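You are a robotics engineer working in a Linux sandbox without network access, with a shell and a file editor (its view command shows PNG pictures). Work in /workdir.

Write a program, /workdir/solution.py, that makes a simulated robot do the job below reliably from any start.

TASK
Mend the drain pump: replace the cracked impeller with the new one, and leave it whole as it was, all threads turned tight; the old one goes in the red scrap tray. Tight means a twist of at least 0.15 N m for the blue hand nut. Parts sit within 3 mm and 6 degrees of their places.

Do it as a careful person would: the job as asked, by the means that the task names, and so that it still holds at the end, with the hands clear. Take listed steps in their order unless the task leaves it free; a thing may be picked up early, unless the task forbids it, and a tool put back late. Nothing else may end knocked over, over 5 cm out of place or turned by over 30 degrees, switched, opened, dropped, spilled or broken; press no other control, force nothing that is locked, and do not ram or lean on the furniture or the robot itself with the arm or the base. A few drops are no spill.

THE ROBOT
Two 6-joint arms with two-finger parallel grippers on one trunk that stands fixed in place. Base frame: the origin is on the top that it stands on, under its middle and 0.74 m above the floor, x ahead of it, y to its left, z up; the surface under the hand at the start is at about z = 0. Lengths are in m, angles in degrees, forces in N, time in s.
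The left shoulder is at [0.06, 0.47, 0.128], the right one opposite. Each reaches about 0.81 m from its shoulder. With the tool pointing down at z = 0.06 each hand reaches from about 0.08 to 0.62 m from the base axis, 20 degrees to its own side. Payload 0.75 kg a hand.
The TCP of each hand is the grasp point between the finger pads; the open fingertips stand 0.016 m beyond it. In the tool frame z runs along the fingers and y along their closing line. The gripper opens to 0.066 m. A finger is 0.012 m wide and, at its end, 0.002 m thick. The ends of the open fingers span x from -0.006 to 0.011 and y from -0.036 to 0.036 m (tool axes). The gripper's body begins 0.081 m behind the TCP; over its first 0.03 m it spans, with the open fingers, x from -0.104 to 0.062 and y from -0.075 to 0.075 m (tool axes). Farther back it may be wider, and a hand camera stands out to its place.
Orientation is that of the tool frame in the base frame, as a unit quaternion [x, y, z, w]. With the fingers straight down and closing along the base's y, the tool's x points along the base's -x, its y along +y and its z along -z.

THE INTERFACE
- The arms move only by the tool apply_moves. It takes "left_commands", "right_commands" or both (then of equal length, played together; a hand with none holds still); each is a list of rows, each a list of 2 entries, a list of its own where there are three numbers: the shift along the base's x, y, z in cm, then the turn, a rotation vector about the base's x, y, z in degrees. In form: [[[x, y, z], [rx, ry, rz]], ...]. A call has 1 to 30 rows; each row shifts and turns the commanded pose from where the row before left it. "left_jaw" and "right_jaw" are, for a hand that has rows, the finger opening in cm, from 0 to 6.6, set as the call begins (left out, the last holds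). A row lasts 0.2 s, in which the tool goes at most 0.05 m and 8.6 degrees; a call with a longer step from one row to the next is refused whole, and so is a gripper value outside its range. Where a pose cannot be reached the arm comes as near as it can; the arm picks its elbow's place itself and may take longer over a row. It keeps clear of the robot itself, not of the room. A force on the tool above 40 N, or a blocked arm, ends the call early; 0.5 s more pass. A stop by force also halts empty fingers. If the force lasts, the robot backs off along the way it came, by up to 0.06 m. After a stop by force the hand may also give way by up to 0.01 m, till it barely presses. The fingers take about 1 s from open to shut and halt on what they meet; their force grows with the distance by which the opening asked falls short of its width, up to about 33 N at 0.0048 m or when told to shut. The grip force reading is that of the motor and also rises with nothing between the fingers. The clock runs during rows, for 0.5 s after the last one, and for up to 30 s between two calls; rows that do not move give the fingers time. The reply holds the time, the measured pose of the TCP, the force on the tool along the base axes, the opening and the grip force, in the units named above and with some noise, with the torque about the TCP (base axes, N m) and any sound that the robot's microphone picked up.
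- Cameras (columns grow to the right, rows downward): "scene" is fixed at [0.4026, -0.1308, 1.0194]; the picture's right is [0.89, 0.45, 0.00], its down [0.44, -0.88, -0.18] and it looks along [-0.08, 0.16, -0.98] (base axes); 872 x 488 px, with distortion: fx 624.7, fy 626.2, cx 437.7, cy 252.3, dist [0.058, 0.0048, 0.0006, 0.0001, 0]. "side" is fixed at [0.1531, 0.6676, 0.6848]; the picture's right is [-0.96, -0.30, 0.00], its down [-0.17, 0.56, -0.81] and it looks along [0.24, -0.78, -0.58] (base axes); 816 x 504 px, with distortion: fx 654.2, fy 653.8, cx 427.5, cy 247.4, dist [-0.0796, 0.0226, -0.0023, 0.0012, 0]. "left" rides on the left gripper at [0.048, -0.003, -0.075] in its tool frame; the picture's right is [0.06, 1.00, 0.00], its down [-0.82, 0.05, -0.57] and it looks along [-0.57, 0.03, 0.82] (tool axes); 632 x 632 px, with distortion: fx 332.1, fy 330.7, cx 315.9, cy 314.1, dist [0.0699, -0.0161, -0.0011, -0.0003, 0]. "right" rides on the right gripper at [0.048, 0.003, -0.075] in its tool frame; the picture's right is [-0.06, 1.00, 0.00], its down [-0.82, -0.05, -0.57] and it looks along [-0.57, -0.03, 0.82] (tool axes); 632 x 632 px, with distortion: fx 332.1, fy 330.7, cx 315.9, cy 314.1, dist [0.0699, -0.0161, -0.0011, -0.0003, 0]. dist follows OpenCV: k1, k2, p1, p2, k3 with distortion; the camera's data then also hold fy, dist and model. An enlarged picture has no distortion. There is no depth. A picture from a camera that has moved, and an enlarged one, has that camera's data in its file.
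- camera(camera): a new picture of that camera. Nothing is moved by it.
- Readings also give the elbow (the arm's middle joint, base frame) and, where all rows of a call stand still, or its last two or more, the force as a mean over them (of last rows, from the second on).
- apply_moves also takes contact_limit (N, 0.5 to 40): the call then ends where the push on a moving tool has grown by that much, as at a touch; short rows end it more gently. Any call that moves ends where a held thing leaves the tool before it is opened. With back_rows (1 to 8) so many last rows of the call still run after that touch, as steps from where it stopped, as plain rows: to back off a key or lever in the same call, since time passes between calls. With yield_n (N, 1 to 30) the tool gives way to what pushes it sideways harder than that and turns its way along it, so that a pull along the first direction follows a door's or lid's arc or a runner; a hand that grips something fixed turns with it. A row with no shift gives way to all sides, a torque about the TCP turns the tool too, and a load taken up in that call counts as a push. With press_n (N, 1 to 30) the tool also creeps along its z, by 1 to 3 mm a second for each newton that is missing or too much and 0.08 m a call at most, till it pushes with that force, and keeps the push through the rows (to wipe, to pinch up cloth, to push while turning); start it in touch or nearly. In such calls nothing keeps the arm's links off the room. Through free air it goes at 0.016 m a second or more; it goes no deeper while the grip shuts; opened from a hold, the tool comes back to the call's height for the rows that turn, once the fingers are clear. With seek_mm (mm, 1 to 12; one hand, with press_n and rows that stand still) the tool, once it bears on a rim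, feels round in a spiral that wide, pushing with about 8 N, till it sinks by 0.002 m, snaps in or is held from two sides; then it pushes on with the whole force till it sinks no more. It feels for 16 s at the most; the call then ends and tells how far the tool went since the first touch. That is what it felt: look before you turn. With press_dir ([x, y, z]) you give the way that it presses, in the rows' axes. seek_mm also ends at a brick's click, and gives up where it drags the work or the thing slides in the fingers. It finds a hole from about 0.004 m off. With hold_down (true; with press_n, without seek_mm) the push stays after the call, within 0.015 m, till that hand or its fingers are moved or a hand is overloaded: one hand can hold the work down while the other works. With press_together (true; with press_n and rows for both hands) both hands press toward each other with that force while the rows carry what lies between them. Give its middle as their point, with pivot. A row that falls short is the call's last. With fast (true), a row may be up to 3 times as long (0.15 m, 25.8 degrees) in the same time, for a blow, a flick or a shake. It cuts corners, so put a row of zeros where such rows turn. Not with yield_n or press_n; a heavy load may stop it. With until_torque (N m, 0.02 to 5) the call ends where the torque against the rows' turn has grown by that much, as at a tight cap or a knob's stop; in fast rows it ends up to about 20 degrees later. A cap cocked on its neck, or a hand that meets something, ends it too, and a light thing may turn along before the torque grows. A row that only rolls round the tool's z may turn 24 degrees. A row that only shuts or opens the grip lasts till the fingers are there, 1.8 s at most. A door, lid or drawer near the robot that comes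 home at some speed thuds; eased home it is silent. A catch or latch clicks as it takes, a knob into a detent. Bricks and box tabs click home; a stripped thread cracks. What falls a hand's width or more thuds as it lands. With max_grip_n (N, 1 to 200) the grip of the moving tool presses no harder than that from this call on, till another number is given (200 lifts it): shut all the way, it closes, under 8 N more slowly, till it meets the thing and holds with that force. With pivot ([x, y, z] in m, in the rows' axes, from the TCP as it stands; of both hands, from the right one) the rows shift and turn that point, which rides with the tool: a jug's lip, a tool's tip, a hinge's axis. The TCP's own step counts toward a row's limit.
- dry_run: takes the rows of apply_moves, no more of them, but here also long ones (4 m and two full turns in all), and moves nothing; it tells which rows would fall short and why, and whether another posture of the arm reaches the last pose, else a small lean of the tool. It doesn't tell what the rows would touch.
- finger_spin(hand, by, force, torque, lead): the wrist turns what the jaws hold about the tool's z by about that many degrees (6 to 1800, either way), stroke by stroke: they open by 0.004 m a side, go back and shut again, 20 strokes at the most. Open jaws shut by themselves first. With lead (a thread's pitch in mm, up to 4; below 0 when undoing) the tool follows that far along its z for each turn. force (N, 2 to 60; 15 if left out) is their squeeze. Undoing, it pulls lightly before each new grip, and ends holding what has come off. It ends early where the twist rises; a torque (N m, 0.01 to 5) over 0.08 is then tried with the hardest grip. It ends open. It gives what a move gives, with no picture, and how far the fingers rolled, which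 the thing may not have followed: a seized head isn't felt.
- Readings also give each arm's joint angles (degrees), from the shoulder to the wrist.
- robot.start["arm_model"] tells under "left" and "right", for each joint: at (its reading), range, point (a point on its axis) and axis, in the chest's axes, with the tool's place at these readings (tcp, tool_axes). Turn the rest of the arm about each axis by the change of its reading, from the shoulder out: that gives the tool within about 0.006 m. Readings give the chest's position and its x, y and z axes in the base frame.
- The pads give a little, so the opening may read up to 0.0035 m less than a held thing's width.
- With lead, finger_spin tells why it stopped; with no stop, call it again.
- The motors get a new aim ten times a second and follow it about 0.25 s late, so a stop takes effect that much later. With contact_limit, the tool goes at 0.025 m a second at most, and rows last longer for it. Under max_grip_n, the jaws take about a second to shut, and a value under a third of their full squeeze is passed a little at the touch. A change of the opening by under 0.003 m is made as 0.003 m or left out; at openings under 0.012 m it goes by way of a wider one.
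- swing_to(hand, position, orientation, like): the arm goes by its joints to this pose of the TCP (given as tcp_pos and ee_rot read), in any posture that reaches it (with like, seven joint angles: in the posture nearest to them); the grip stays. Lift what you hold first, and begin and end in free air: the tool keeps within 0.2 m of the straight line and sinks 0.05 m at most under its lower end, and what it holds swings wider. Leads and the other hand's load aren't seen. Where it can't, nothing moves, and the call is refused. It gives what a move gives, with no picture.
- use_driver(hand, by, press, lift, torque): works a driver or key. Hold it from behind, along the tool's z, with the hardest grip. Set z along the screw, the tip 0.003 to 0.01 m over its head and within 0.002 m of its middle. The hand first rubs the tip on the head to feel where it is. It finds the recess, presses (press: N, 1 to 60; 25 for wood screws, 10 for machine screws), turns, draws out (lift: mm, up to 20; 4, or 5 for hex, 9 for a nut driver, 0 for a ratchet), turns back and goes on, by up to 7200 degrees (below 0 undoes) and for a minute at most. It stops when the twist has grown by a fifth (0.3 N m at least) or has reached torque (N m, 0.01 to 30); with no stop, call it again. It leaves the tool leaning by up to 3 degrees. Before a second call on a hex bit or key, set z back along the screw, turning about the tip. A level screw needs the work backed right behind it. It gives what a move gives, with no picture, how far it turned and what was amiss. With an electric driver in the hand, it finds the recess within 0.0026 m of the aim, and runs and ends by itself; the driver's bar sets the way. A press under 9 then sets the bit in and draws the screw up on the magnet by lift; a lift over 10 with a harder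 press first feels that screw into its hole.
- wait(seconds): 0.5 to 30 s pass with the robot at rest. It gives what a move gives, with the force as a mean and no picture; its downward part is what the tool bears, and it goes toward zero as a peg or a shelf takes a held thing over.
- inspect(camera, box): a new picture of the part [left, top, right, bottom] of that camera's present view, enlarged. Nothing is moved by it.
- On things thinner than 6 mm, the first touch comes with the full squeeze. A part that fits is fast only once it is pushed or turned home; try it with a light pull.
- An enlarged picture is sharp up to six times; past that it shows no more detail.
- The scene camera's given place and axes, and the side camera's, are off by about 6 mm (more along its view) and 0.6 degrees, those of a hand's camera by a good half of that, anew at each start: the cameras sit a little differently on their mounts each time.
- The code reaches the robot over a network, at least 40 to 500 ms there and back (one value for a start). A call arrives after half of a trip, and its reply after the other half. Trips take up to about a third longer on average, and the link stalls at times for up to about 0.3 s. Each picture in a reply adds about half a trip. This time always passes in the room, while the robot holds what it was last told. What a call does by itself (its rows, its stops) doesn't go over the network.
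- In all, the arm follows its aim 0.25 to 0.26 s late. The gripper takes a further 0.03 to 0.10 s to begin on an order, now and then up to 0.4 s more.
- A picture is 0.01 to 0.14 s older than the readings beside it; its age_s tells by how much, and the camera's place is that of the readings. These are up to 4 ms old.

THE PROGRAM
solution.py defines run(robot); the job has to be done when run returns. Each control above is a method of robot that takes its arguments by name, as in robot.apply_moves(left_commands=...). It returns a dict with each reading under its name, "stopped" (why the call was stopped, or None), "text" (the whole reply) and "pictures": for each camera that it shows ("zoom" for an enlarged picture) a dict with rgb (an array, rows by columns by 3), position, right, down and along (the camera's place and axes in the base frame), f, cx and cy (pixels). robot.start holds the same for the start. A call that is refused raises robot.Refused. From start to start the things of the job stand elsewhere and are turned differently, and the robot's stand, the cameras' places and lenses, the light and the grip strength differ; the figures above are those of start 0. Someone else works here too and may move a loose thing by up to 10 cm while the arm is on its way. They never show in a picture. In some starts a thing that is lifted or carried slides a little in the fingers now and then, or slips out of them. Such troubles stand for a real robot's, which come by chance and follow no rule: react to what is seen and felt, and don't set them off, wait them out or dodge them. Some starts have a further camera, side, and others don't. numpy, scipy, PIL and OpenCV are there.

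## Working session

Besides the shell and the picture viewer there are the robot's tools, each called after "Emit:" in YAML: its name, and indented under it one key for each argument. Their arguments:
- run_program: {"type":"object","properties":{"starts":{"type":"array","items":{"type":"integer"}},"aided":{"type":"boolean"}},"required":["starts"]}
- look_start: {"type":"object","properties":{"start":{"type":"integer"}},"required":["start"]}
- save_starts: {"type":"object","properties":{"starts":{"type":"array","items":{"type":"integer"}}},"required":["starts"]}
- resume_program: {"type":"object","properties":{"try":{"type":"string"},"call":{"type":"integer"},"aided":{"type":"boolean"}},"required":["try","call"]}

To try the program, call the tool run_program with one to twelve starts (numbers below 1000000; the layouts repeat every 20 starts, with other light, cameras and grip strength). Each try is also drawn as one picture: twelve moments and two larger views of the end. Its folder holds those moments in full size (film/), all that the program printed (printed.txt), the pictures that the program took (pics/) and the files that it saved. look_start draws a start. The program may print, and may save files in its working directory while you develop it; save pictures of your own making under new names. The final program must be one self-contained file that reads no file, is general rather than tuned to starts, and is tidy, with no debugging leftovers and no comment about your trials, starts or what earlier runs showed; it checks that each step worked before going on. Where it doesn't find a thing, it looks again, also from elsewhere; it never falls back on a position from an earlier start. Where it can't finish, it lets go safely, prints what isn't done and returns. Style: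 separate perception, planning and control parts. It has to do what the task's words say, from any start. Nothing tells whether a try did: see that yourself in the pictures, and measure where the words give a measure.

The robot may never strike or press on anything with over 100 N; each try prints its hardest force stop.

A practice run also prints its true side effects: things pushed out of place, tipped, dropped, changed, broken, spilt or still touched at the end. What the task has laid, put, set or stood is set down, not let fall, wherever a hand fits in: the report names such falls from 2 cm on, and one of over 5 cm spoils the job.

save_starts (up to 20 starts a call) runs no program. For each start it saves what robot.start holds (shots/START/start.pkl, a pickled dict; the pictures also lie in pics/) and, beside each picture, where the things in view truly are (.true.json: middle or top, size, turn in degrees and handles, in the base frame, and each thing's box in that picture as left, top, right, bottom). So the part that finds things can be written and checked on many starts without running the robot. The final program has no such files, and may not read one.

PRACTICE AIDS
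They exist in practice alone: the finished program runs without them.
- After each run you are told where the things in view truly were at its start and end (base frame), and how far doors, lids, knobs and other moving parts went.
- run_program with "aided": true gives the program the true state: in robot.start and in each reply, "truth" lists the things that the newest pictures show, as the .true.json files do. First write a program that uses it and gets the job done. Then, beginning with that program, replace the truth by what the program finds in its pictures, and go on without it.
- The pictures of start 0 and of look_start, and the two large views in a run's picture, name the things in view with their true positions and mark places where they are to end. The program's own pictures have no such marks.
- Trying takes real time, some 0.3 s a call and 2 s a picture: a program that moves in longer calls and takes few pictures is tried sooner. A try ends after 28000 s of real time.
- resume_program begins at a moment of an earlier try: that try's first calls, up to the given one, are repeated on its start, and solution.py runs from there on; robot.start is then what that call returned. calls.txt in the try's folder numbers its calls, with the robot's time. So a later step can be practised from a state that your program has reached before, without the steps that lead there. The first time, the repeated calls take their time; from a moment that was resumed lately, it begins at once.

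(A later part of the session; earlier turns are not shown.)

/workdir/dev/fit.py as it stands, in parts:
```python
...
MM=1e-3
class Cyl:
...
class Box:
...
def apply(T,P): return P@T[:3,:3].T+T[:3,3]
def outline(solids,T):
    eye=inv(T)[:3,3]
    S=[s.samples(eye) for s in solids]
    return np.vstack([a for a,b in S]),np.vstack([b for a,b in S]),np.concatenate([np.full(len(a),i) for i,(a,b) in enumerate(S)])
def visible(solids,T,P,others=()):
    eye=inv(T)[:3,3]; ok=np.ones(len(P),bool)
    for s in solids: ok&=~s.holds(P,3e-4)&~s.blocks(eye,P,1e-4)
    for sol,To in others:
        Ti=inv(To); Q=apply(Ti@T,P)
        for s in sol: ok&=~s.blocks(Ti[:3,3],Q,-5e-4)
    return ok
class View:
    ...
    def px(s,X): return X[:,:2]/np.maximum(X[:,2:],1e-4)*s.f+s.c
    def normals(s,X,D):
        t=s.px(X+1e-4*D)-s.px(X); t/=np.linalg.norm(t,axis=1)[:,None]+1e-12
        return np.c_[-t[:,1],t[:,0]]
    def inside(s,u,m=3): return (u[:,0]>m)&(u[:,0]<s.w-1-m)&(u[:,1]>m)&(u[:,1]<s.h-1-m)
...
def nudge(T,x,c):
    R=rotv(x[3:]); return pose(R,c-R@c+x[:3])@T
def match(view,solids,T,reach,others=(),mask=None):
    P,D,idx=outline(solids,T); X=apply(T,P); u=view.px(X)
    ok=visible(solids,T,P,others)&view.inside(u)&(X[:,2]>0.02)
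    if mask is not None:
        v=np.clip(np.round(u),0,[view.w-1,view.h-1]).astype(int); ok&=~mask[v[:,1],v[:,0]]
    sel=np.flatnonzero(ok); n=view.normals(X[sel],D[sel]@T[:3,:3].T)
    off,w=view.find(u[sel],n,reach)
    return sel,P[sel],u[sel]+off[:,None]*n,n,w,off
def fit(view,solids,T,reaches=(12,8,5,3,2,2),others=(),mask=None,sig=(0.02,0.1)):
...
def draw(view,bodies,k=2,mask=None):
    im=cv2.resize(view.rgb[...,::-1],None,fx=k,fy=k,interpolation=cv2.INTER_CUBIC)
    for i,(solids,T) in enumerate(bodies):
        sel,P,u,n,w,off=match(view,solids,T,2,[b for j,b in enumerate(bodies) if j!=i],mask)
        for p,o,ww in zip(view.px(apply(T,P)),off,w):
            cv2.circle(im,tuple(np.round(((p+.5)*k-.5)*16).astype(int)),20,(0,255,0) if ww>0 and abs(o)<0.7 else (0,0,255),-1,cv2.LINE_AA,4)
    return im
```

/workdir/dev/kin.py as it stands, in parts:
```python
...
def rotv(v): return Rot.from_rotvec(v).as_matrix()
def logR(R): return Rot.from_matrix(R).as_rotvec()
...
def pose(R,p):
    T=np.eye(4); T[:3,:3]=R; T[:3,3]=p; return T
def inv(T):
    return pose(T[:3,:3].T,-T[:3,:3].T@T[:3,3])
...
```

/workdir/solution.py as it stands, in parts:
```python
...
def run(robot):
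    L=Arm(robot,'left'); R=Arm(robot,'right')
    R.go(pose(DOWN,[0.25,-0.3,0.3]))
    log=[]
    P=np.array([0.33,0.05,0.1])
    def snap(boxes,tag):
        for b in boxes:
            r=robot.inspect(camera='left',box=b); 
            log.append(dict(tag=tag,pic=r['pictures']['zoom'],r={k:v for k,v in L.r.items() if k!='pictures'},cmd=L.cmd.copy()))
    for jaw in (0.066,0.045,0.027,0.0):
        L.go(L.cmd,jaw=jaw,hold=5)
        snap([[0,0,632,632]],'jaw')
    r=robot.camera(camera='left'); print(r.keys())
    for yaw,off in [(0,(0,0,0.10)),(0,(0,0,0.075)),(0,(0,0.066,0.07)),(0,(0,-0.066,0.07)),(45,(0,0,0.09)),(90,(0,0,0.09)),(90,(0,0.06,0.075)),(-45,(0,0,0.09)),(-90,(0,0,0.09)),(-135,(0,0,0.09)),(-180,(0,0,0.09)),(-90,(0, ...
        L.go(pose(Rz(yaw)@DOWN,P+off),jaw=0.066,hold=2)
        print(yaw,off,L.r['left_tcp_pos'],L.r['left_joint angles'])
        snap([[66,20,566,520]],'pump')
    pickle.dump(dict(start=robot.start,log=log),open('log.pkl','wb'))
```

View /workdir/v/m.png

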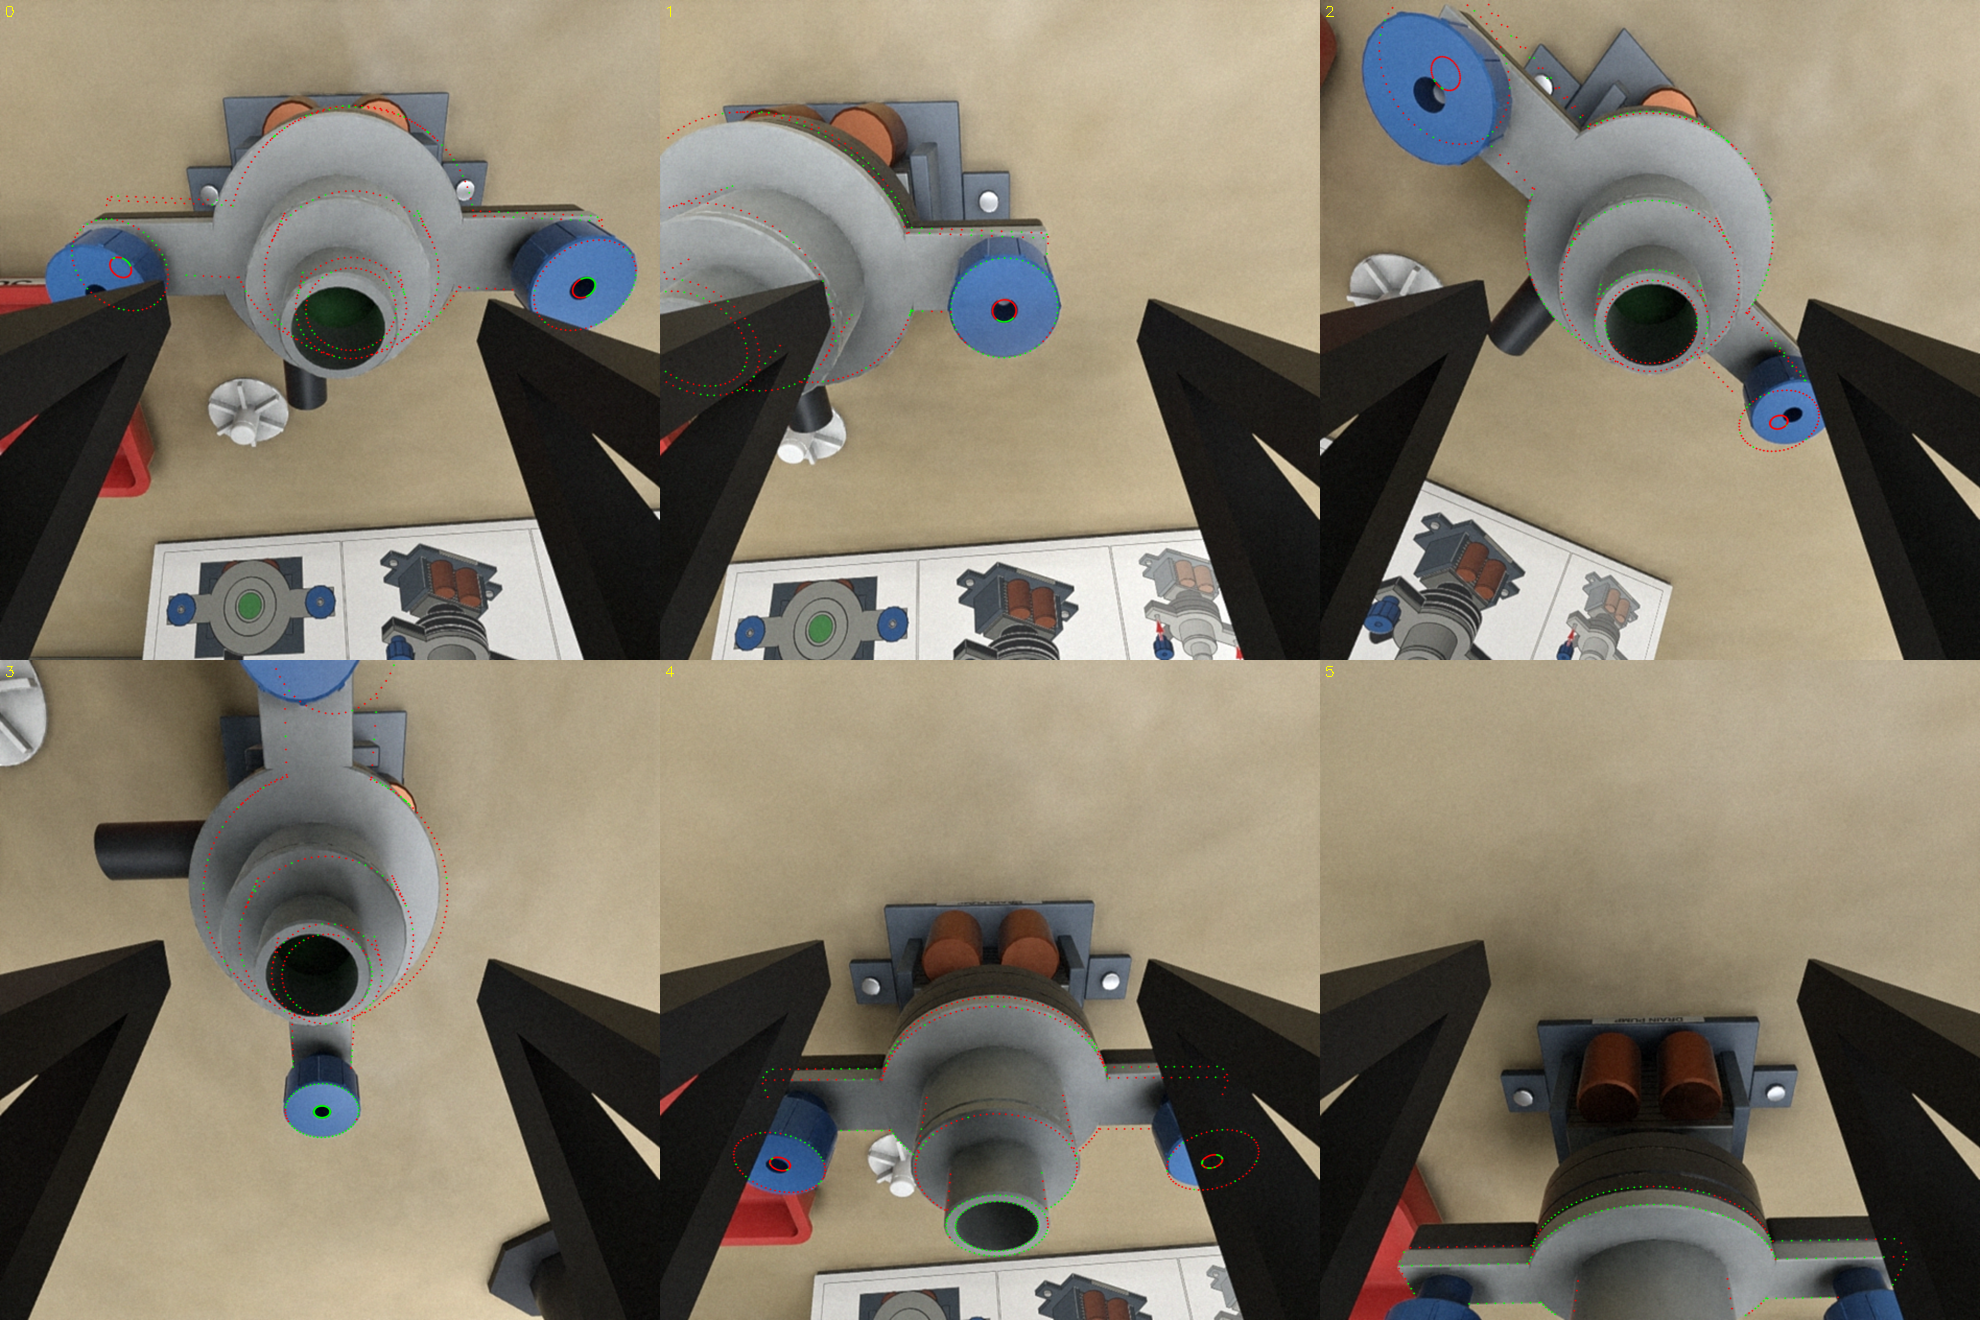

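```bash
cd /workdir/dev; cat >> fit.py <<'EOF'
def orient_maps(view):
    if not hasattr(view,'om'):
        im=cv2.GaussianBlur(cv2.resize(view.img,None,fx=.5,fy=.5,interpolation=cv2.INTER_AREA),(0,0),1.2)
        gx,gy=cv2.Sobel(im,-1,1,0)/8,cv2.Sobel(im,-1,0,1)/8
        xx,xy,yy=(gx*gx).sum(2),(gx*gy).sum(2),(gy*gy).sum(2); t=xx+yy+30
        view.om=((xx-yy)/t,2*xy/t)
    return view.om
def search(view,solids,T,reach=60,mask=None,rolls=(-6,-3,0,3,6),scales=(0.94,0.97,1,1.03,1.06),keep=4,others=()):
    P,D,idx=outline(solids,T); ok=visible(solids,T,P); P,D=P[ok],D[ok]
    A,B=orient_maps(view)
    if mask is not None:
        m=~mask[::2,::2][:A.shape[0],:A.shape[1]]; A=A*m;B=B*m
    R=reach//2; pad=2*R+2; A,B=np.pad(A,pad),np.pad(B,pad)
    X=apply(T,P); near=view.inside(view.px(X),-reach)&(X[:,2]>0.02); c=X[near].mean(0); ax=c/np.linalg.norm(c); out=[]
    P,D=P[near],D[near]; st=max(1,len(P)//300); P,D=P[::st],D[::st]
    for ro in rolls:
        for sc in scales:
            Tk=nudge(T,np.r_[c*(sc-1),ax*np.radians(ro)],c); X=apply(Tk,P); u=view.px(X); ok=view.inside(u,-reach+2)
            n=view.normals(X[ok],D[ok]@Tk[:3,:3].T); u=np.round(u[ok]/2).astype(int)
            S=np.zeros((2*R+1,2*R+1),np.float32)
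            for (x,y),(a,b) in zip(u+pad,n.astype(np.float32)):
                S+=(a*a-b*b)*A[y-R:y+R+1,x-R:x+R+1]+2*a*b*B[y-R:y+R+1,x-R:x+R+1]
            j,i=np.unravel_index(S.argmax(),S.shape); d=2*np.array([i-R,j-R])
            c2=c+np.r_[d/view.f*c[2],0]; w=np.cross(c,c2)/np.linalg.norm(c)/np.linalg.norm(c2)
            out.append((S.max(),pose(rotv(w),[0,0,0])@Tk))
    out.sort(key=lambda o:-o[0])
    res=[fit(view,solids,Tk,(16,12,8,5,3,2),others,mask) for s,Tk in out[:keep]]
    return max(res,key=lambda r:r[1])
def darkmask(view):
    g=view.rgb.astype(np.float32).mean(2); m=(cv2.GaussianBlur(g,(0,0),1.5)<0.42*np.percentile(g,80)).astype(np.uint8)
    m=cv2.morphologyEx(m,cv2.MORPH_OPEN,np.ones((15,15),np.uint8))
    n,lab=cv2.connectedComponents(m); keep=set(lab[-1,:])|set(lab[300:,0])|set(lab[300:,-1]); keep.discard(0)
    return cv2.dilate(np.isin(lab,list(keep)).astype(np.uint8),np.ones((11,11),np.uint8))>0
def bundle(views,Ts,model,p,free,masks,reaches=(6,4,3,2,2),others=None,verbose=True):
    p=dict(p); Ts=list(Ts); nf=len(free)
    for reach in reaches:
        S=model(p); M=[match(v,S,T,reach,others[i] if others else (),m) for i,(v,T,m) in enumerate(zip(views,Ts,masks))]
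        cnt=[(getattr(s,'n'),getattr(s,'ns',0)) for s in S]
        def build(p):
            S=model(p)
            for s,(n,ns) in zip(S,cnt): s.n=n; s.ns=ns
            return S
        for it in range(3):
            N=nf+6*len(views); H=np.zeros((N,N)); g=np.zeros(N); S=build(p); Sk=[build({**p,k:p[k]+0.01}) for k in free]; cs=[]; rs=[]
            for i,(v,T,(sel,P,u,n,w,off)) in enumerate(zip(views,Ts,M)):
                X=apply(T,outline(S,T)[0][sel]); c=X.mean(0); cs.append(c); r=((u-v.px(X))*n).sum(1); rs.append(r[w>0])
                G=np.c_[n*v.f/X[:,2:],-((v.px(X)-v.c)*n).sum(1)/X[:,2]]
                Jm=np.zeros((len(r),N)); Jm[:,nf+6*i:nf+6*i+6]=np.c_[G,np.cross(X-c,G)]
                for k in range(nf): Jm[:,k]=((apply(T,outline(Sk[k],T)[0][sel])-X)*G).sum(1)/0.01
                W=w/(1+(r/(0.25*reach))**2)**2; H+=Jm.T@(W[:,None]*Jm); g+=Jm.T@(W*r)
            H+=np.diag(np.r_[np.full(nf,0.2),np.tile([2500]*3+[100]*3,len(views))]); x=np.linalg.solve(H,g)
            for k in range(nf): p[free[k]]+=x[k]
            Ts=[nudge(T,x[nf+6*i:nf+6*i+6],cs[i]) for i,T in enumerate(Ts)]
        r=np.concatenate(rs)
    sd=np.sqrt(np.diag(np.linalg.inv(H)))[:nf]
    if verbose: print('med|r|',np.median(np.abs(r)).round(3),'in',np.mean(np.abs(r)<1).round(2),' '.join(f'{k}={p[k]:.2f}({s:.2f})' for k,s in zip(free,sd)))
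    return p,Ts
EOF
cat > t1.py <<'EOF'
from fit import *; from kin import *; from mont import mont
D=pickle.load(open('/workdir/runs/004_start0/log.pkl','rb'))
log=[l for l in D['log'] if l['tag']=='pump']
def model(p):
    S=[Cyl(p['fr'],p['fz'],100),Box(-p['ew'],p['ew'],-p['el'],p['el'],p['fz'],100),Cyl(p['dr'],100,p['dz'],edges='ts'),Cyl(p['tr'],p['dz'],p['tz'],hole=p['th'],edges='tsh')]
    for y in (-66,66): S+=[Cyl(p['nr'],p['nz'],p['nt'],y=y,hole=p['nh'],edges='th')]
    return S
p=dict(fr=40,fz=94,ew=12,el=79,dr=24,dz=130,tr=13.5,th=11,nr=13.5,nz=110,nh=3,tz=148,nt=126)
ims=[];Ts=[];V=[];Ms=[]
for l in log:
    v=View(l['pic']); T=inv(v.T)@pose(np.eye(3),[0.33,0.05,0]); S=model(p); m=darkmask(v)
    T2,q,n=search(v,S,T,60,m); Ts.append(T2); V.append(v); Ms.append(m)
p,Ts=bundle(V,Ts,model,p,[k for k in p if k not in('nz',)],Ms)
S=model(p)
for v,T2,m in zip(V,Ts,Ms):
    T=inv(v.T)@pose(np.eye(3),[0.33,0.05,0])
    T2,q,n=fit(v,S,T2,(3,2),mask=m)
    E=inv(T2)@T; print(round(q,2),n,np.round(np.degrees(logR(E[:3,:3])),2),np.round((inv(T2)[:3,3]-inv(T)[:3,3])*1e3,1))
    ims.append(draw(v,[(S,T2)],mask=m))
pickle.dump(Ts,open('Ts.pkl','wb'))
# back-project some points on assumed heights
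def back(i,uv,z):
    v=V[i]; Ti=inv(Ts[i]); d=Ti[:3,:3]@np.r_[(np.array(uv)*632/800-v.c)/v.f,1]; return np.round((Ti[:3,3]+d*(z*1e-3-Ti[2,3])/d[2])*1e3,1)
def tri(obs):
    A=np.zeros((3,3));b=np.zeros(3)
    for i,uv in obs:
        v=V[i]; Ti=inv(Ts[i]); d=Ti[:3,:3]@np.r_[(np.array(uv)*632/800-v.c)/v.f,1]; d/=np.linalg.norm(d); Q=np.eye(3)-np.outer(d,d); A+=Q;b+=Q@Ti[:3,3]
    return np.round(np.linalg.solve(A,b)*1e3,1)
print('plate corner',tri([(1,(543,114)),(2,(362,124)),(12,(526,295)),(13,(532,439))]))
print('screw',tri([(1,(564,230)),(2,(398,245)),(12,(546,390)),(13,(552,524))]))
print('lug',tri([(1,(590,197)),(2,(423,210)),(12,(571,360)),(13,(578,497))]))
print('coil',tri([(12,(448,360)),(13,(449,536)),(2,(246,170))]))
print('side',tri([(12,(513,374)),(13,(518,536)),(2,(330,185))]))
print('ear low',tri([(1,(698,248)),(2,(461,266))]),back(13,(648,677),84))
EOF
python3 t1.py
```

```text
med|r| 0.238 in 0.86 fr=39.96(0.02) fz=94.95(0.07) ew=11.97(0.02) el=78.83(0.11) dr=24.35(0.02) dz=130.59(0.09) tr=13.36(0.02) th=10.82(0.01) nr=13.42(0.01) nh=3.16(0.01) tz=148.43(0.10) nt=126.49(0.08)
0.84 640 [-1.42 -0.56 -4.56] [-0.5  3.  -5.4]
0.88 529 [-1.45 -0.58 -4.47] [-0.6  3.  -5.4]
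0.94 310 [-1.61 -0.62 -4.42] [-0.4  3.4 -5.4]
0.79 294 [-1.88  0.87 -5.38] [ 2.8  3.4 -3.6]
0.87 583 [-1.22 -0.42 -4.55] [-4.4  3.3 -4.3]
0.89 497 [-1.02 -0.31 -4.54] [-7.2  0.4 -3.8]
0.9 267 [-1.14 -0.45 -4.45] [-7.4  0.7 -3.8]
0.79 627 [-1.59 -0.43 -4.55] [ 2.2  0.3 -6.2]
0.81 512 [-1.64 -0.22 -4.51] [ 2.  -3.9 -6.3]
0.81 595 [-1.44 -0.   -4.51] [-0.9 -6.5 -5.9]
0.87 649 [-1.17  0.04 -4.54] [-4.5 -6.4 -4.8]
0.82 512 [-1.65 -0.17 -4.53] [ 1.8 -3.8 -6.3]
0.91 470 [-1.52 -0.39 -4.45] [-1.   2.8 -5.4]
0.96 157 [-1.43  0.12 -4.28] [-0.5  2.8 -4.6]
0.84 638 [-1.42 -0.7  -4.48] [-2.3  2.6 -6.9]
0.86 643 [-1.44 -0.58 -4.55] [-0.3  3.  -5.5]
plate corner [-39.   50.    4.5]
screw [ 0.5 62.3  7.8]
lug [-11.1  71.8   4.5]
coil [-29.8  16.5  46. ]
side [-23.7  40.2  40.9]
ear low [-11.6  78.3  86.4] [-8.2 70.  84. ]
```

```bash
cd /workdir/dev; cat > t2.py <<'EOF'
from fit import *; from kin import *; from mont import mont
D=pickle.load(open('/workdir/runs/004_start0/log.pkl','rb'))
log=[l for l in D['log'] if l['tag']=='pump']
def model(p):
    S=[Cyl(p['fr'],p['fz'],100),Box(-p['ew'],p['ew'],-p['el'],p['el'],p['fz'],100),Cyl(p['dr'],100,p['dz'],edges='ts'),Cyl(p['tr'],p['dz'],p['tz'],hole=p['th'],edges='tsh')]
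    S+=[Box(-p['hw'],p['hw'],-p['hl'],p['hl'],p['hz'],p['fz'],edges='bs'),Cyl(p['br'],p['bz'],p['fz'],edges='bs')]
    S+=[Box(p['px0'],p['px1'],-p['py'],p['py'],p['z0'],p['pz']),Box(-p['lx'],p['lx'],-p['ly'],p['ly'],p['z0'],p['lz'])]
    for s in (-1,1):
        S+=[Cyl(p['nr'],p['nz'],p['nt'],y=s*p['ny'],hole=p['nh'],edges='th'),Cyl(13.8,p['nz'],125,y=s*p['ny'],hole=5,edges=''),Cyl(p['bo'],100,p['nz'],y=s*p['ny'],edges='s')]
        S+=[Cyl(p['sr'],p['lz'],p['sz'],y=s*p['sy'],edges='t'),Cyl(p['cr'],p['pz'],p['cz'],x=p['cx'],y=s*p['cy'],edges='ts')]
        a,b=sorted((s*p['wy0'],s*p['wy1'])); S+=[Box(-p['wx'],p['wx'],a,b,p['pz'],p['wz'],edges='ts')]
    S+=[Box(-20,20,-36,36,5,52,edges=''),Box(30,70,-25,-5,68,88,edges='')]
    return S
p=dict(fr=40,fz=95,ew=12,el=79,dr=24.35,dz=130.5,tr=13.4,th=10.8,nr=13.4,nz=110,nh=3.16,tz=148.4,nt=126.5,ny=66,bo=7,
 hw=12,hl=79,hz=86,br=40,bz=70,px0=-40,px1=40,py=50,pz=5,lx=11,ly=72,lz=5,sr=4.5,sz=8,sy=62,cr=13,cz=46,cx=-30,cy=16.5,wy0=37,wy1=43,wx=24,wz=42,z0=0)
V=[View(l['pic']) for l in log]; Ms=[darkmask(v) for v in V]; Ts=pickle.load(open('Ts.pkl','rb'))
p,Ts=bundle(V,Ts,model,p,[k for k in p if k not in('nz','ny')],Ms,(5,4,3,3,2,2,2))
S=model(p); ims=[]
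for v,T2,m in zip(V,Ts,Ms):
    T=inv(v.T)@pose(np.eye(3),[0.33,0.05,0])
    T2,q,n=fit(v,S,T2,(3,2),mask=m)
    E=inv(T2)@T; print(round(q,2),n,np.round(np.degrees(logR(E[:3,:3])),2),np.round((inv(T2)[:3,3]-inv(T)[:3,3])*1e3,1))
    ims.append(draw(v,[(S,T2)],mask=m))
pickle.dump(Ts,open('Ts.pkl','wb'))
cv2.imwrite('../v/m.png',np.vstack([np.hstack([ims[2][100:800,100:1000],ims[10][50:750,150:1050]]),np.hstack([ims[12][400:1100,200:1100],ims[13][564:1264,200:1100]])]))
EOF
python3 t2.py
```

```text
med|r| 0.267 in 0.83 fr=40.00(0.02) fz=94.93(0.07) ew=11.99(0.02) el=78.88(0.11) dr=24.34(0.02) dz=130.71(0.08) tr=13.35(0.02) th=10.81(0.01) nr=13.40(0.01) nh=3.17(0.01) tz=148.65(0.08) nt=126.61(0.06) bo=7.49(0.28) hw=11.84(0.05) hl=77.80(0.15) hz=85.95(0.16) br=39.96(0.03) bz=72.41(0.11) px0=-40.19(0.06) px1=40.01(0.09) py=50.08(0.06) pz=5.97(0.24) lx=12.01(0.06) ly=72.11(0.10) lz=5.64(0.25) sr=4.41(0.03) sz=8.84(0.25) sy=62.00(0.09) cr=12.46(0.04) cz=46.45(0.25) cx=-30.14(0.08) cy=15.75(0.04) wy0=37.00(0.12) wy1=43.13(0.10) wx=23.65(0.11) wz=37.56(0.49) z0=1.04(0.27)
0.83 1019 [-1.44 -0.48 -4.56] [-0.2  3.1 -5.2]
0.83 901 [-1.45 -0.44 -4.48] [-0.3  3.  -5.1]
0.81 599 [-1.54 -0.5  -4.45] [-0.1  3.3 -5.2]
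0.64 565 [-1.9   0.67 -5.22] [ 2.4  3.4 -3.7]
0.79 811 [-1.28 -0.43 -4.52] [-4.4  3.4 -4.1]
0.85 644 [-1.1  -0.31 -4.55] [-7.2  0.5 -3.5]
0.89 271 [-1.13 -0.43 -4.45] [-7.4  0.7 -3.7]
0.77 815 [-1.54 -0.37 -4.54] [ 2.3  0.1 -5.9]
0.77 651 [-1.57 -0.19 -4.51] [ 2.1 -4.  -6. ]
0.79 741 [-1.4  -0.05 -4.52] [-1.  -6.6 -5.6]
0.84 879 [-1.17 -0.1  -4.54] [-4.8 -6.4 -4.6]
0.77 644 [-1.6  -0.15 -4.53] [ 1.9 -3.9 -6.1]
0.86 937 [-1.49 -0.15 -4.42] [-0.7  2.7 -4.8]
0.8 645 [-1.45 -0.07 -4.32] [-0.9  2.9 -4.9]
0.86 1164 [-1.47 -0.05 -4.47] [-1.   2.7 -4.9]
0.82 1018 [-1.45 -0.5  -4.54] [-0.1  3.  -5.3]
```

View /workdir/v/m.png

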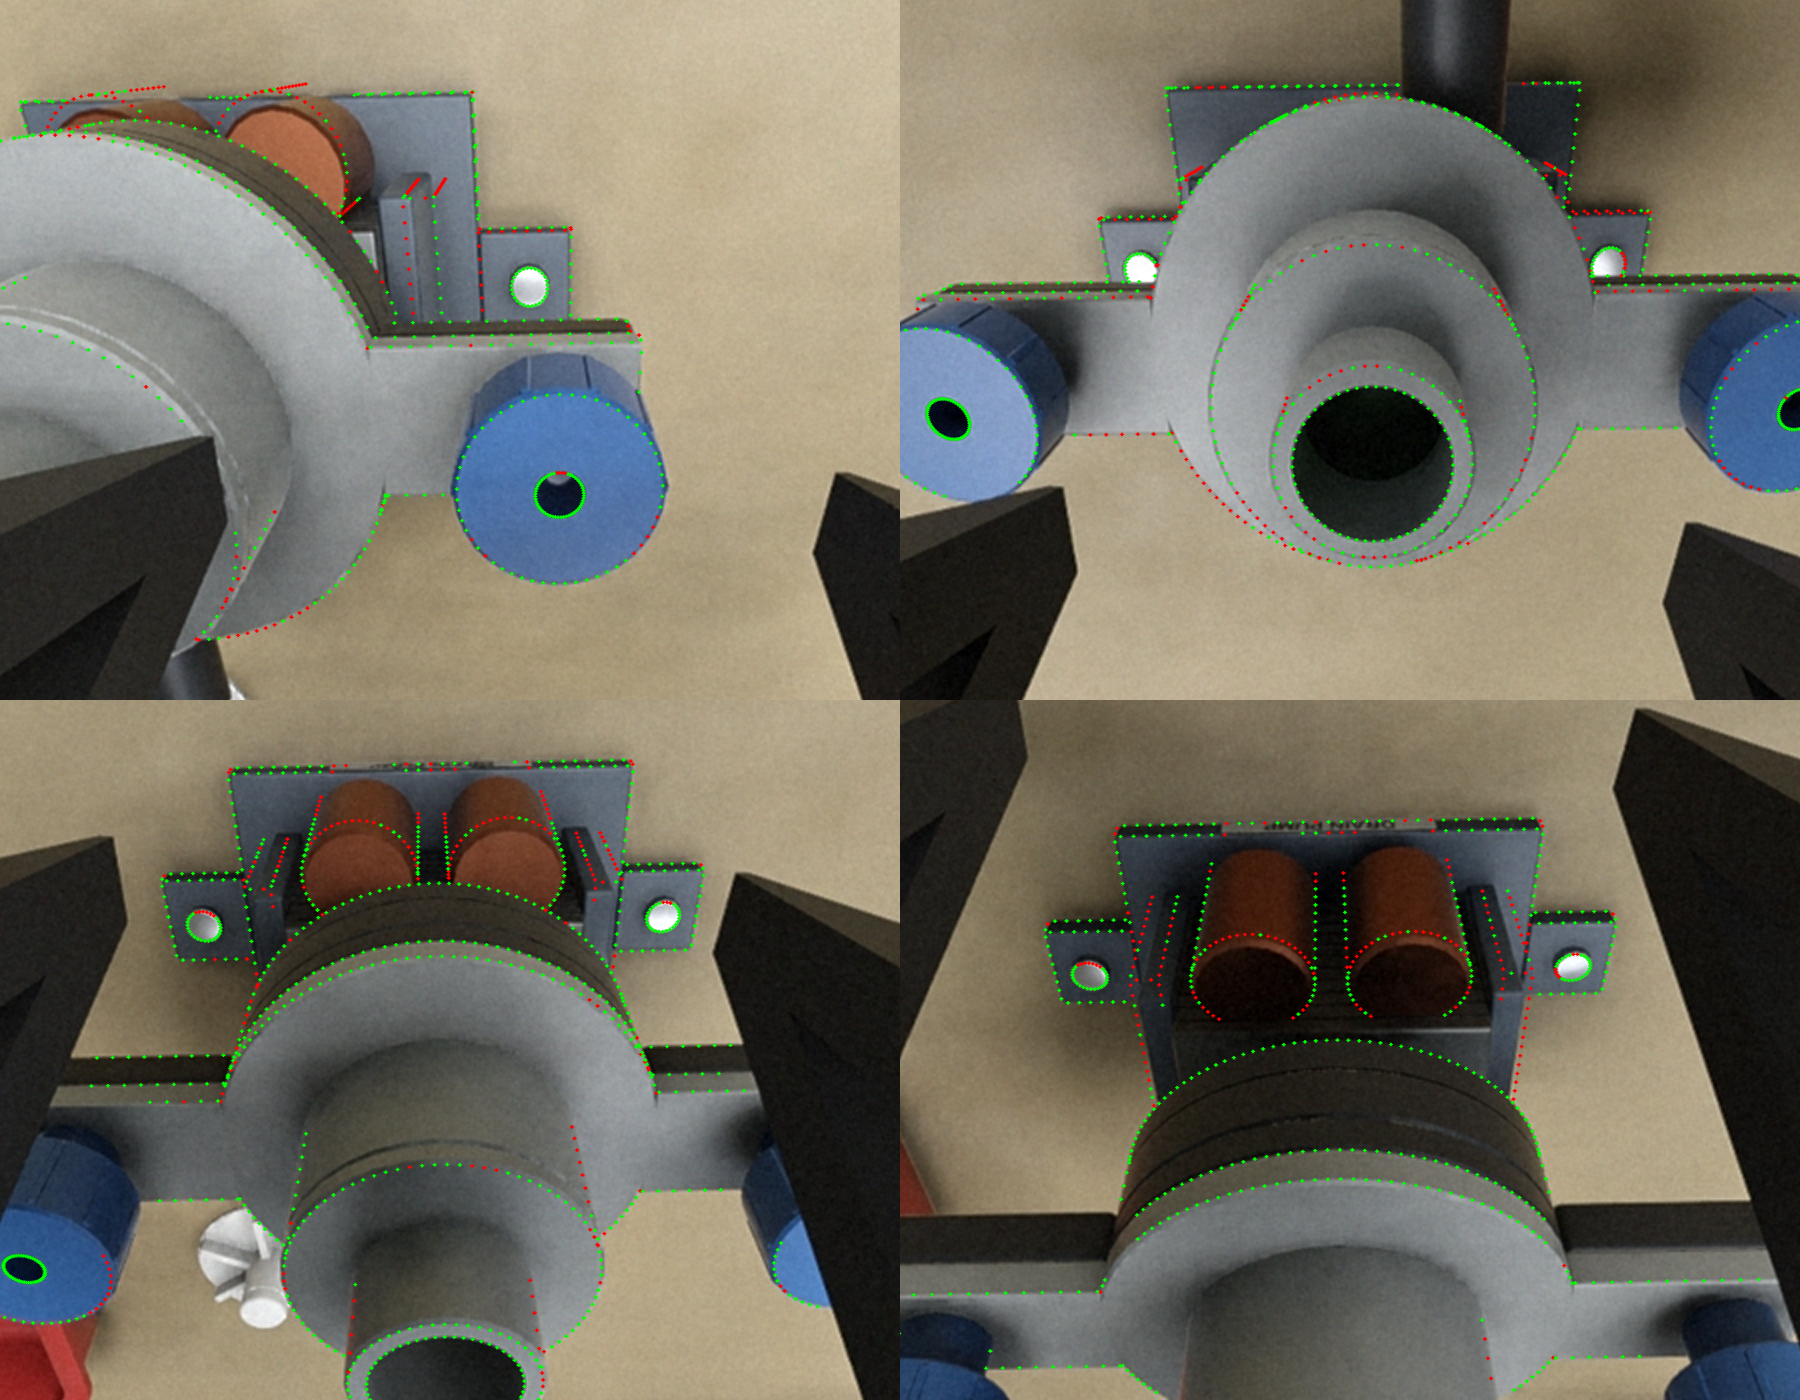

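```bash
cd /workdir/dev; cat > t3.py <<'EOF'
from fit import *; from kin import *; from mont import mont
D=pickle.load(open('/workdir/runs/004_start0/log.pkl','rb'))
log=[l for l in D['log'] if l['tag']=='jaw']
ims=[]
for l in log:
    p=l['pic']; print(l['r']['left_gripper_width'],l['r']['left_finger_force'],p['f'],p['cx'],p['cy'])
    T=pose(Rot.from_quat(l['r']['left_ee_rot']).as_matrix(),l['r']['left_tcp_pos']); v=View(p)
    print(np.round(inv(T)@v.T,4)[:3].tolist())
    im=(255*(p['rgb'][...,::-1]/255.)**0.5).astype(np.uint8); im=cv2.resize(im,None,fx=1.5,fy=1.5)
    for k in range(0,632,50):
        cv2.line(im,(int(k*1.5),0),(int(k*1.5),8),(0,0,255)); cv2.putText(im,str(k),(int(k*1.5),20),0,.4,(0,0,255)); cv2.putText(im,str(k),(0,int(k*1.5)),0,.4,(0,0,255))
    ims.append(im)
cv2.imwrite('../v/m.png',np.vstack([np.hstack([i[300:] for i in ims[:2]]),np.hstack([i[300:] for i in ims[2:]])]))
EOF
python3 t3.py
```

```text
0.066 0.1 346.2 315.6 313.3
[[0.0597, -0.8156, -0.5756, 0.0482], [0.9982, 0.0491, 0.034, -0.0032], [0.0005, -0.5766, 0.8171, -0.0747]]
0.045 0.1 346.2 315.6 313.3
[[0.0601, -0.8157, -0.5753, 0.0483], [0.9982, 0.0495, 0.0341, -0.0036], [0.0007, -0.5763, 0.8172, -0.0746]]
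0.027 0.0 346.2 315.6 313.3
[[0.0602, -0.8159, -0.5751, 0.0482], [0.9982, 0.0494, 0.0343, -0.0036], [0.0004, -0.5761, 0.8173, -0.0746]]
0.0 26.2 346.2 315.6 313.3
[[0.0599, -0.8158, -0.5752, 0.0481], [0.9982, 0.0492, 0.0342, -0.0034], [0.0004, -0.5763, 0.8173, -0.0744]]
```

View /workdir/v/m.png

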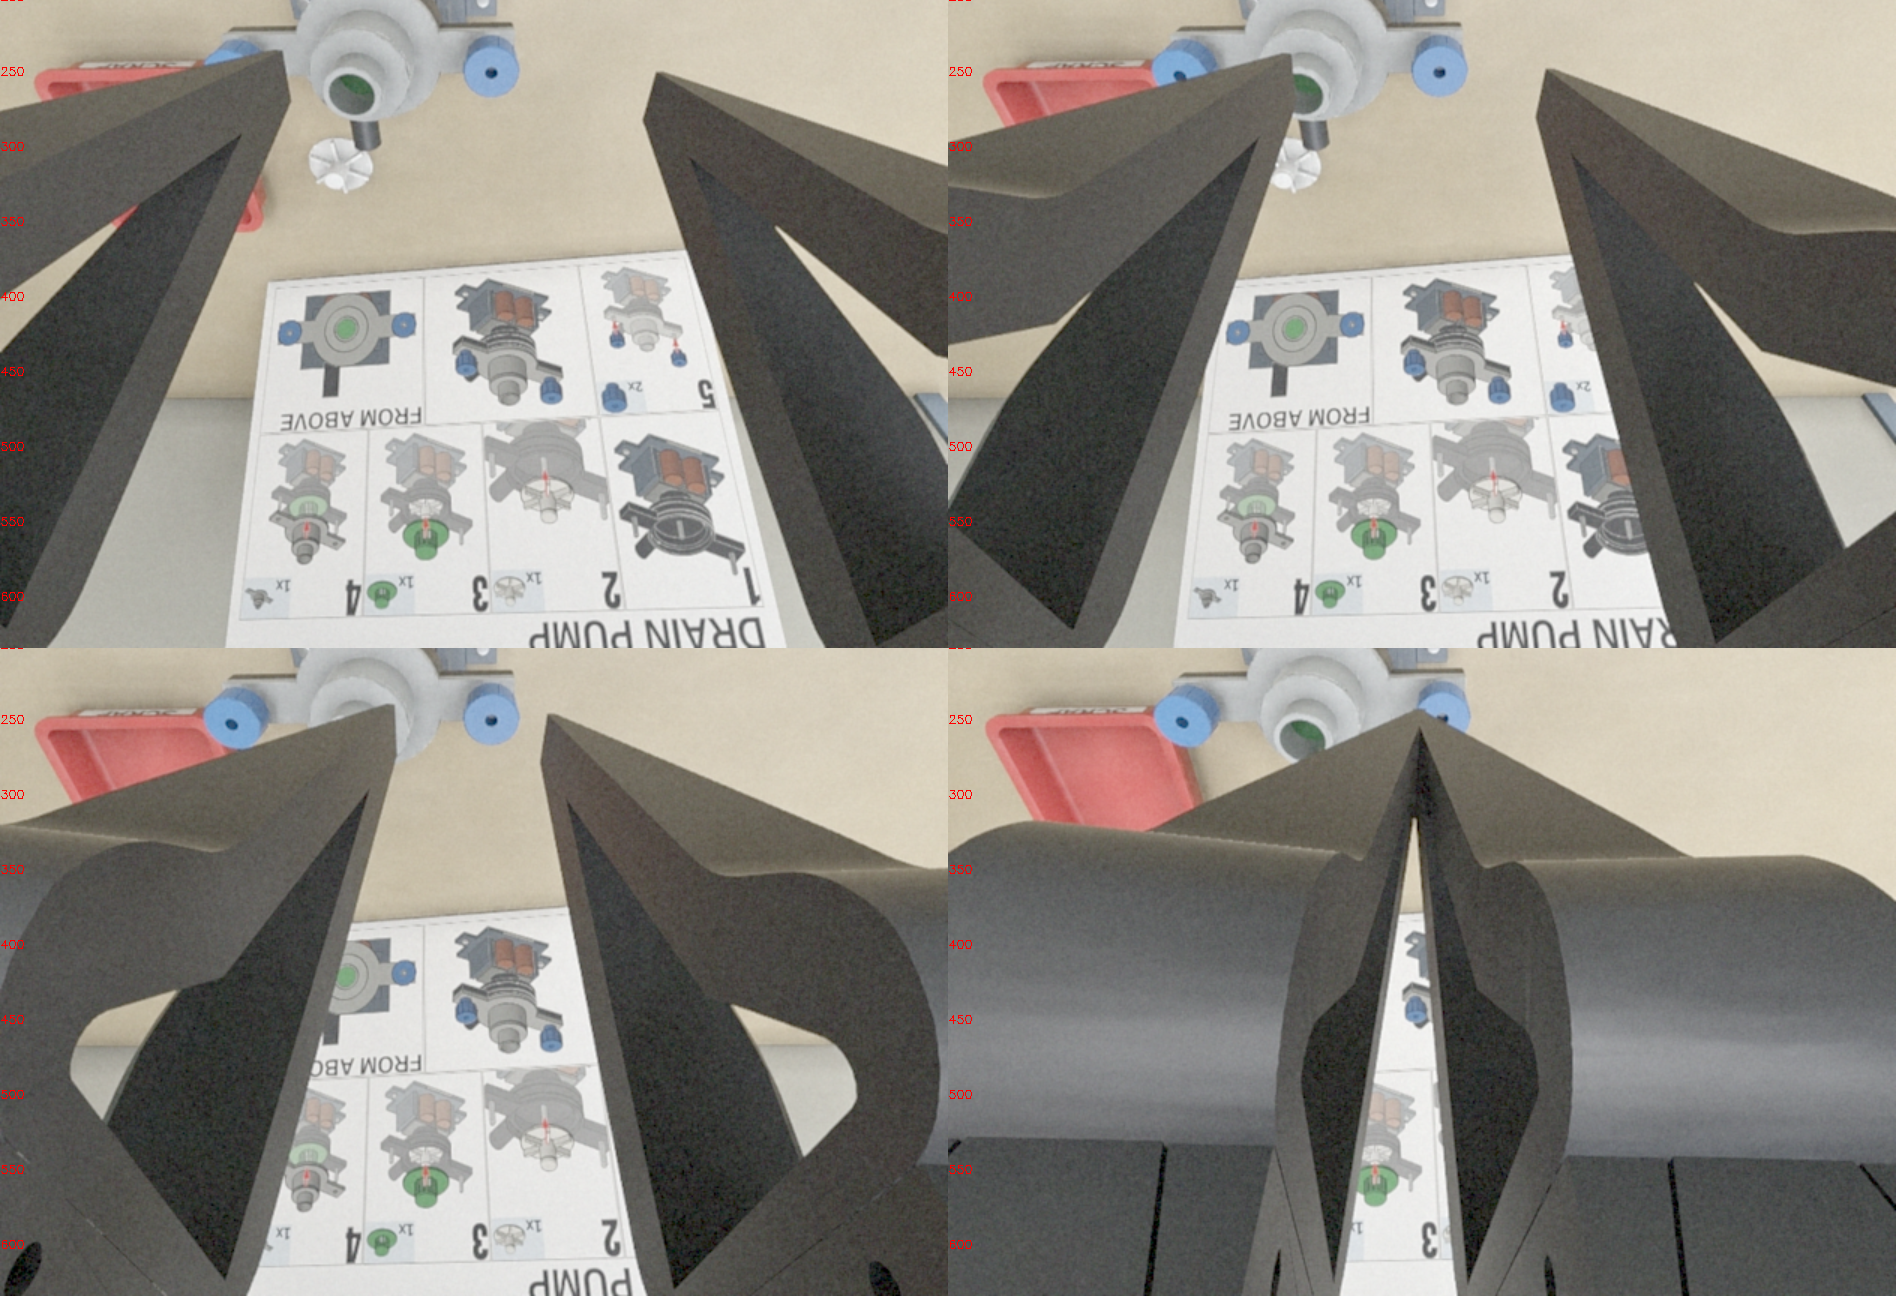

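```bash
cd /workdir/dev; cat >> fit.py <<'EOF'
class Lines:
    def __init__(s,segs,n=12): s.segs=np.array(segs,float)*MM; s.n=n
    def samples(s,eye):
        t=((np.arange(s.n)+1)/(s.n+1))[None,:,None]; a,b=s.segs[:,:1],s.segs[:,1:]
        d=(b-a)/np.linalg.norm(b-a,axis=2,keepdims=True)
        return (a+t*(b-a)).reshape(-1,3),np.repeat(d,s.n,1).reshape(-1,3)
    def holds(s,P,m): return np.zeros(len(P),bool)
    def blocks(s,eye,P,m): return np.zeros(len(P),bool)
def undist(p):
    if 'dist' not in p: return p
    K=np.array([[p['f'],0,p['cx']-.5],[0,p['fy'],p['cy']-.5],[0,0,1]]); q=dict(p)
    h,w=p['rgb'].shape[:2]; m1,m2=cv2.initUndistortRectifyMap(K,np.array(p['dist'],float),None,K,(w,h),cv2.CV_32FC1)
    q['rgb']=cv2.remap(p['rgb'],m1,m2,cv2.INTER_CUBIC,borderMode=cv2.BORDER_REPLICATE); del q['dist']; return q
EOF
cat > t4.py <<'EOF'
from fit import *; from kin import *; from mont import mont
from scipy.optimize import least_squares
D=pickle.load(open('/workdir/runs/004_start0/log.pkl','rb'))
log=[l for l in D['log'] if l['tag']=='jaw']
V=[View(l['pic']) for l in log]; W=[66,45,27,0]
l=log[0]; T0=inv(V[0].T)@pose(Rot.from_quat(l['r']['left_ee_rot']).as_matrix(),l['r']['left_tcp_pos'])
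Ti=inv(T0)
def tri(obs):
    A=np.zeros((3,3));b=np.zeros(3)
    for i,s,uv in obs:
        v=V[i]; uv=np.array(uv)/1.5+[0,200]; d=Ti[:3,:3]@np.r_[(uv-v.c)/v.f,1]; d/=np.linalg.norm(d); Q=np.eye(3)-np.outer(d,d); A+=Q;b+=Q@(Ti[:3,3]-[0,s*W[i]/2e3,0])
    return np.round(np.linalg.solve(A,b)*1e3,1)
print('A L',tri([(0,-1,(283,51)),(1,-1,(343,55)),(2,-1,(394,57))]),'A R',tri([(0,1,(656,72)),(1,1,(597,69)),(2,1,(547,66))]))
print('B L',tri([(0,-1,(291,100)),(1,-1,(346,104)),(2,-1,(396,106))]),'B R',tri([(0,1,(644,120)),(1,1,(588,117)),(2,1,(541,114))]))
print('hole low L',tri([(0,-1,(7,627)),(1,-1,(126,630)),(2,-1,(225,632))]),'R',tri([(0,1,(876,644)),(1,1,(766,643)),(2,1,(675,641))]))
print('knee L',tri([(1,-1,(105,198)),(2,-1,(228,203)),(3,-1,(412,212))]),'R',tri([(1,1,(815,232)),(2,1,(712,227)),(3,1,(535,218))]))
print('outer knee L',tri([(2,-1,(10,178)),(3,-1,(198,184))]),'R',tri([(2,1,(915,219)),(3,1,(742,210))]))
print('bulge top L',tri([(2,-1,(160,193)),(3,-1,(385,205))]),'R',tri([(2,1,(790,225)),(3,1,(565,214))]))
EOF
python3 t4.py
```

```text
A L [10.5 -1.4 12.1] A R [11.1 -1.4 10.7]
B L [ 0.9 -1.4 11.7] B R [ 1.5 -1.2 10.5]
hole low L [-15.3  -8.6 -60.2] R [-15.    6.1 -60.3]
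knee L [ 22.9  -6.2 -44.8] R [ 22.1   3.4 -43.9]
outer knee L [ 23.9 -22.1 -44. ] R [ 24.3  18.7 -44.4]
bulge top L [ 27.9  -7.3 -50. ] R [ 28.8   3.4 -51.3]
```

```bash
cd /workdir/dev; cat >> t4.py <<'EOF'
def fingers(p,w):
    segs=[]
    for s in (-1,1):
        y=lambda d:s*(w/2+d)
        A=(p['xa'],y(p['ya']),p['zt']);B=(p['xb'],y(p['ya']),p['zt'])
        segs+=[(A,B),(B,(p['xb2'],y(p['yb2']),-30)),((p['xa'],y(p['yo']),p['zt']),(p['xa2'],y(p['ya2']),-25))]
    return [Lines(segs,20)]
p=dict(xa=10.8,xb=1.2,ya=0,zt=11.3,xb2=-10,yb2=4,yo=2,xa2=19.5,ya2=14)
T=T0@pose(np.eye(3),[0,-0.0014,0]); keys=['xb','ya','xb2','yb2','yo','xa2','ya2']
for reach in (25,16,10,6,3,2,2):
    M=[match(v,fingers(p,w),T,reach) for v,w in zip(V[:3],W)]
    def res(x):
        q={**p,**dict(zip(keys,x[6:]))}; Tk=T@pose(rotv(x[3:6]*1e-2),x[:3]*1e-3); out=[]
        for v,w,(sel,P,u,n,ww,off) in zip(V,W,M):
            out.append(((u-v.px(apply(Tk,outline(fingers(q,w),Tk)[0][sel])))*n).sum(1)*ww)
        return np.r_[np.concatenate(out),logR((inv(T0)@Tk)[:3,:3])*np.array([1,30,1])/0.004*0.3,(x[6:]-[p[k] for k in keys])*0.05]
    s=least_squares(res,np.r_[np.zeros(6),[p[k] for k in keys]],loss='cauchy',f_scale=reach*0.25); x=s.x
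    p.update(zip(keys,x[6:])); T=T@pose(rotv(x[3:6]*1e-2),x[:3]*1e-3)
print({k:round(float(v),2) for k,v in p.items()},np.median(np.abs(s.fun)),(inv(T)[:3,3]-Ti[:3,3])*1e3,np.degrees(logR((inv(T0)@T)[:3,:3])))
E=[]
for i in range(20):
    st=pickle.load(open(f'/workdir/shots/{i}/start.pkl','rb'))
    for side in ('left','right'):
        v=View(undist(st['pictures'][side])); Tn=inv(v.T)@pose(Rot.from_quat(st[side+'_ee_rot']).as_matrix(),st[side+'_tcp_pos'])
        S=fingers(p,66); T1,q,n=search(v,S,Tn,30,rolls=(0,),scales=(0.94,0.97,1,1.03,1.06),keep=2)
        e=np.r_[(inv(T1)[:3,3]-inv(Tn)[:3,3])*1e3,np.degrees(logR((inv(Tn)@T1)[:3,:3]))]; E.append(e)
        if i<6: print(i,side,round(q,2),n,np.round(e,2))
E=np.array(E); print(E.mean(0),np.median(E,0),E.std(0))
EOF
python3 t4.py | tail -15
```

```text
bulge top L [ 27.9  -7.3 -50. ] R [ 28.8   3.4 -51.3]
{'xa': 10.8, 'xb': 0.99, 'ya': -0.06, 'zt': 11.3, 'xb2': -14.17, 'yb2': 4.17, 'yo': 1.92, 'xa2': 18.02, 'ya2': 17.85} 0.090086301219197 [-0.22898311  1.16801978  0.2462518 ] [3.62215125e-02 9.00513406e-05 2.80539582e-02]
0 left 0.97 120 [-0.23  1.02  0.31  0.07  0.03  0.09]
0 right 1.0 120 [ 3.41  1.66 -6.68  0.06  0.43  0.04]
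1 left 0.71 120 [ 3.63  5.93 -2.91 -0.46 -0.09 -1.71]
1 right 0.98 120 [-0.94  4.16 -3.85 -0.5  -0.03  0.01]
2 left 1.0 120 [ 3.53  3.3  -4.82  0.33 -0.34  0.59]
2 right 1.0 120 [ 1.14  0.92 -3.19 -0.07 -0.08 -0.08]
3 left 0.98 120 [ 3.84 -0.06 -1.7  -0.1  -0.59  0.05]
3 right 1.0 120 [  4.4   -0.38 -10.53   0.11   0.14  -0.31]
4 left 0.74 120 [ 3.34  6.14 -3.   -0.06 -0.77 -1.89]
4 right 1.0 120 [ 4.49  2.91 -6.82 -0.08  0.34 -0.4 ]
5 left 1.0 120 [-0.84 -2.06 -3.99  0.34 -0.09  0.4 ]
5 right 1.0 120 [ 0.55 -0.77  2.82 -0.38 -0.28  0.05]
[ 2.07052389  1.06246395 -4.18635506 -0.07821214 -0.17447182 -0.15639975] [ 2.1944448   0.54013201 -4.19778947 -0.10181067 -0.15351776 -0.06474303] [2.11005215 2.57107276 3.17579733 0.28571751 0.26082502 0.59226281]
```

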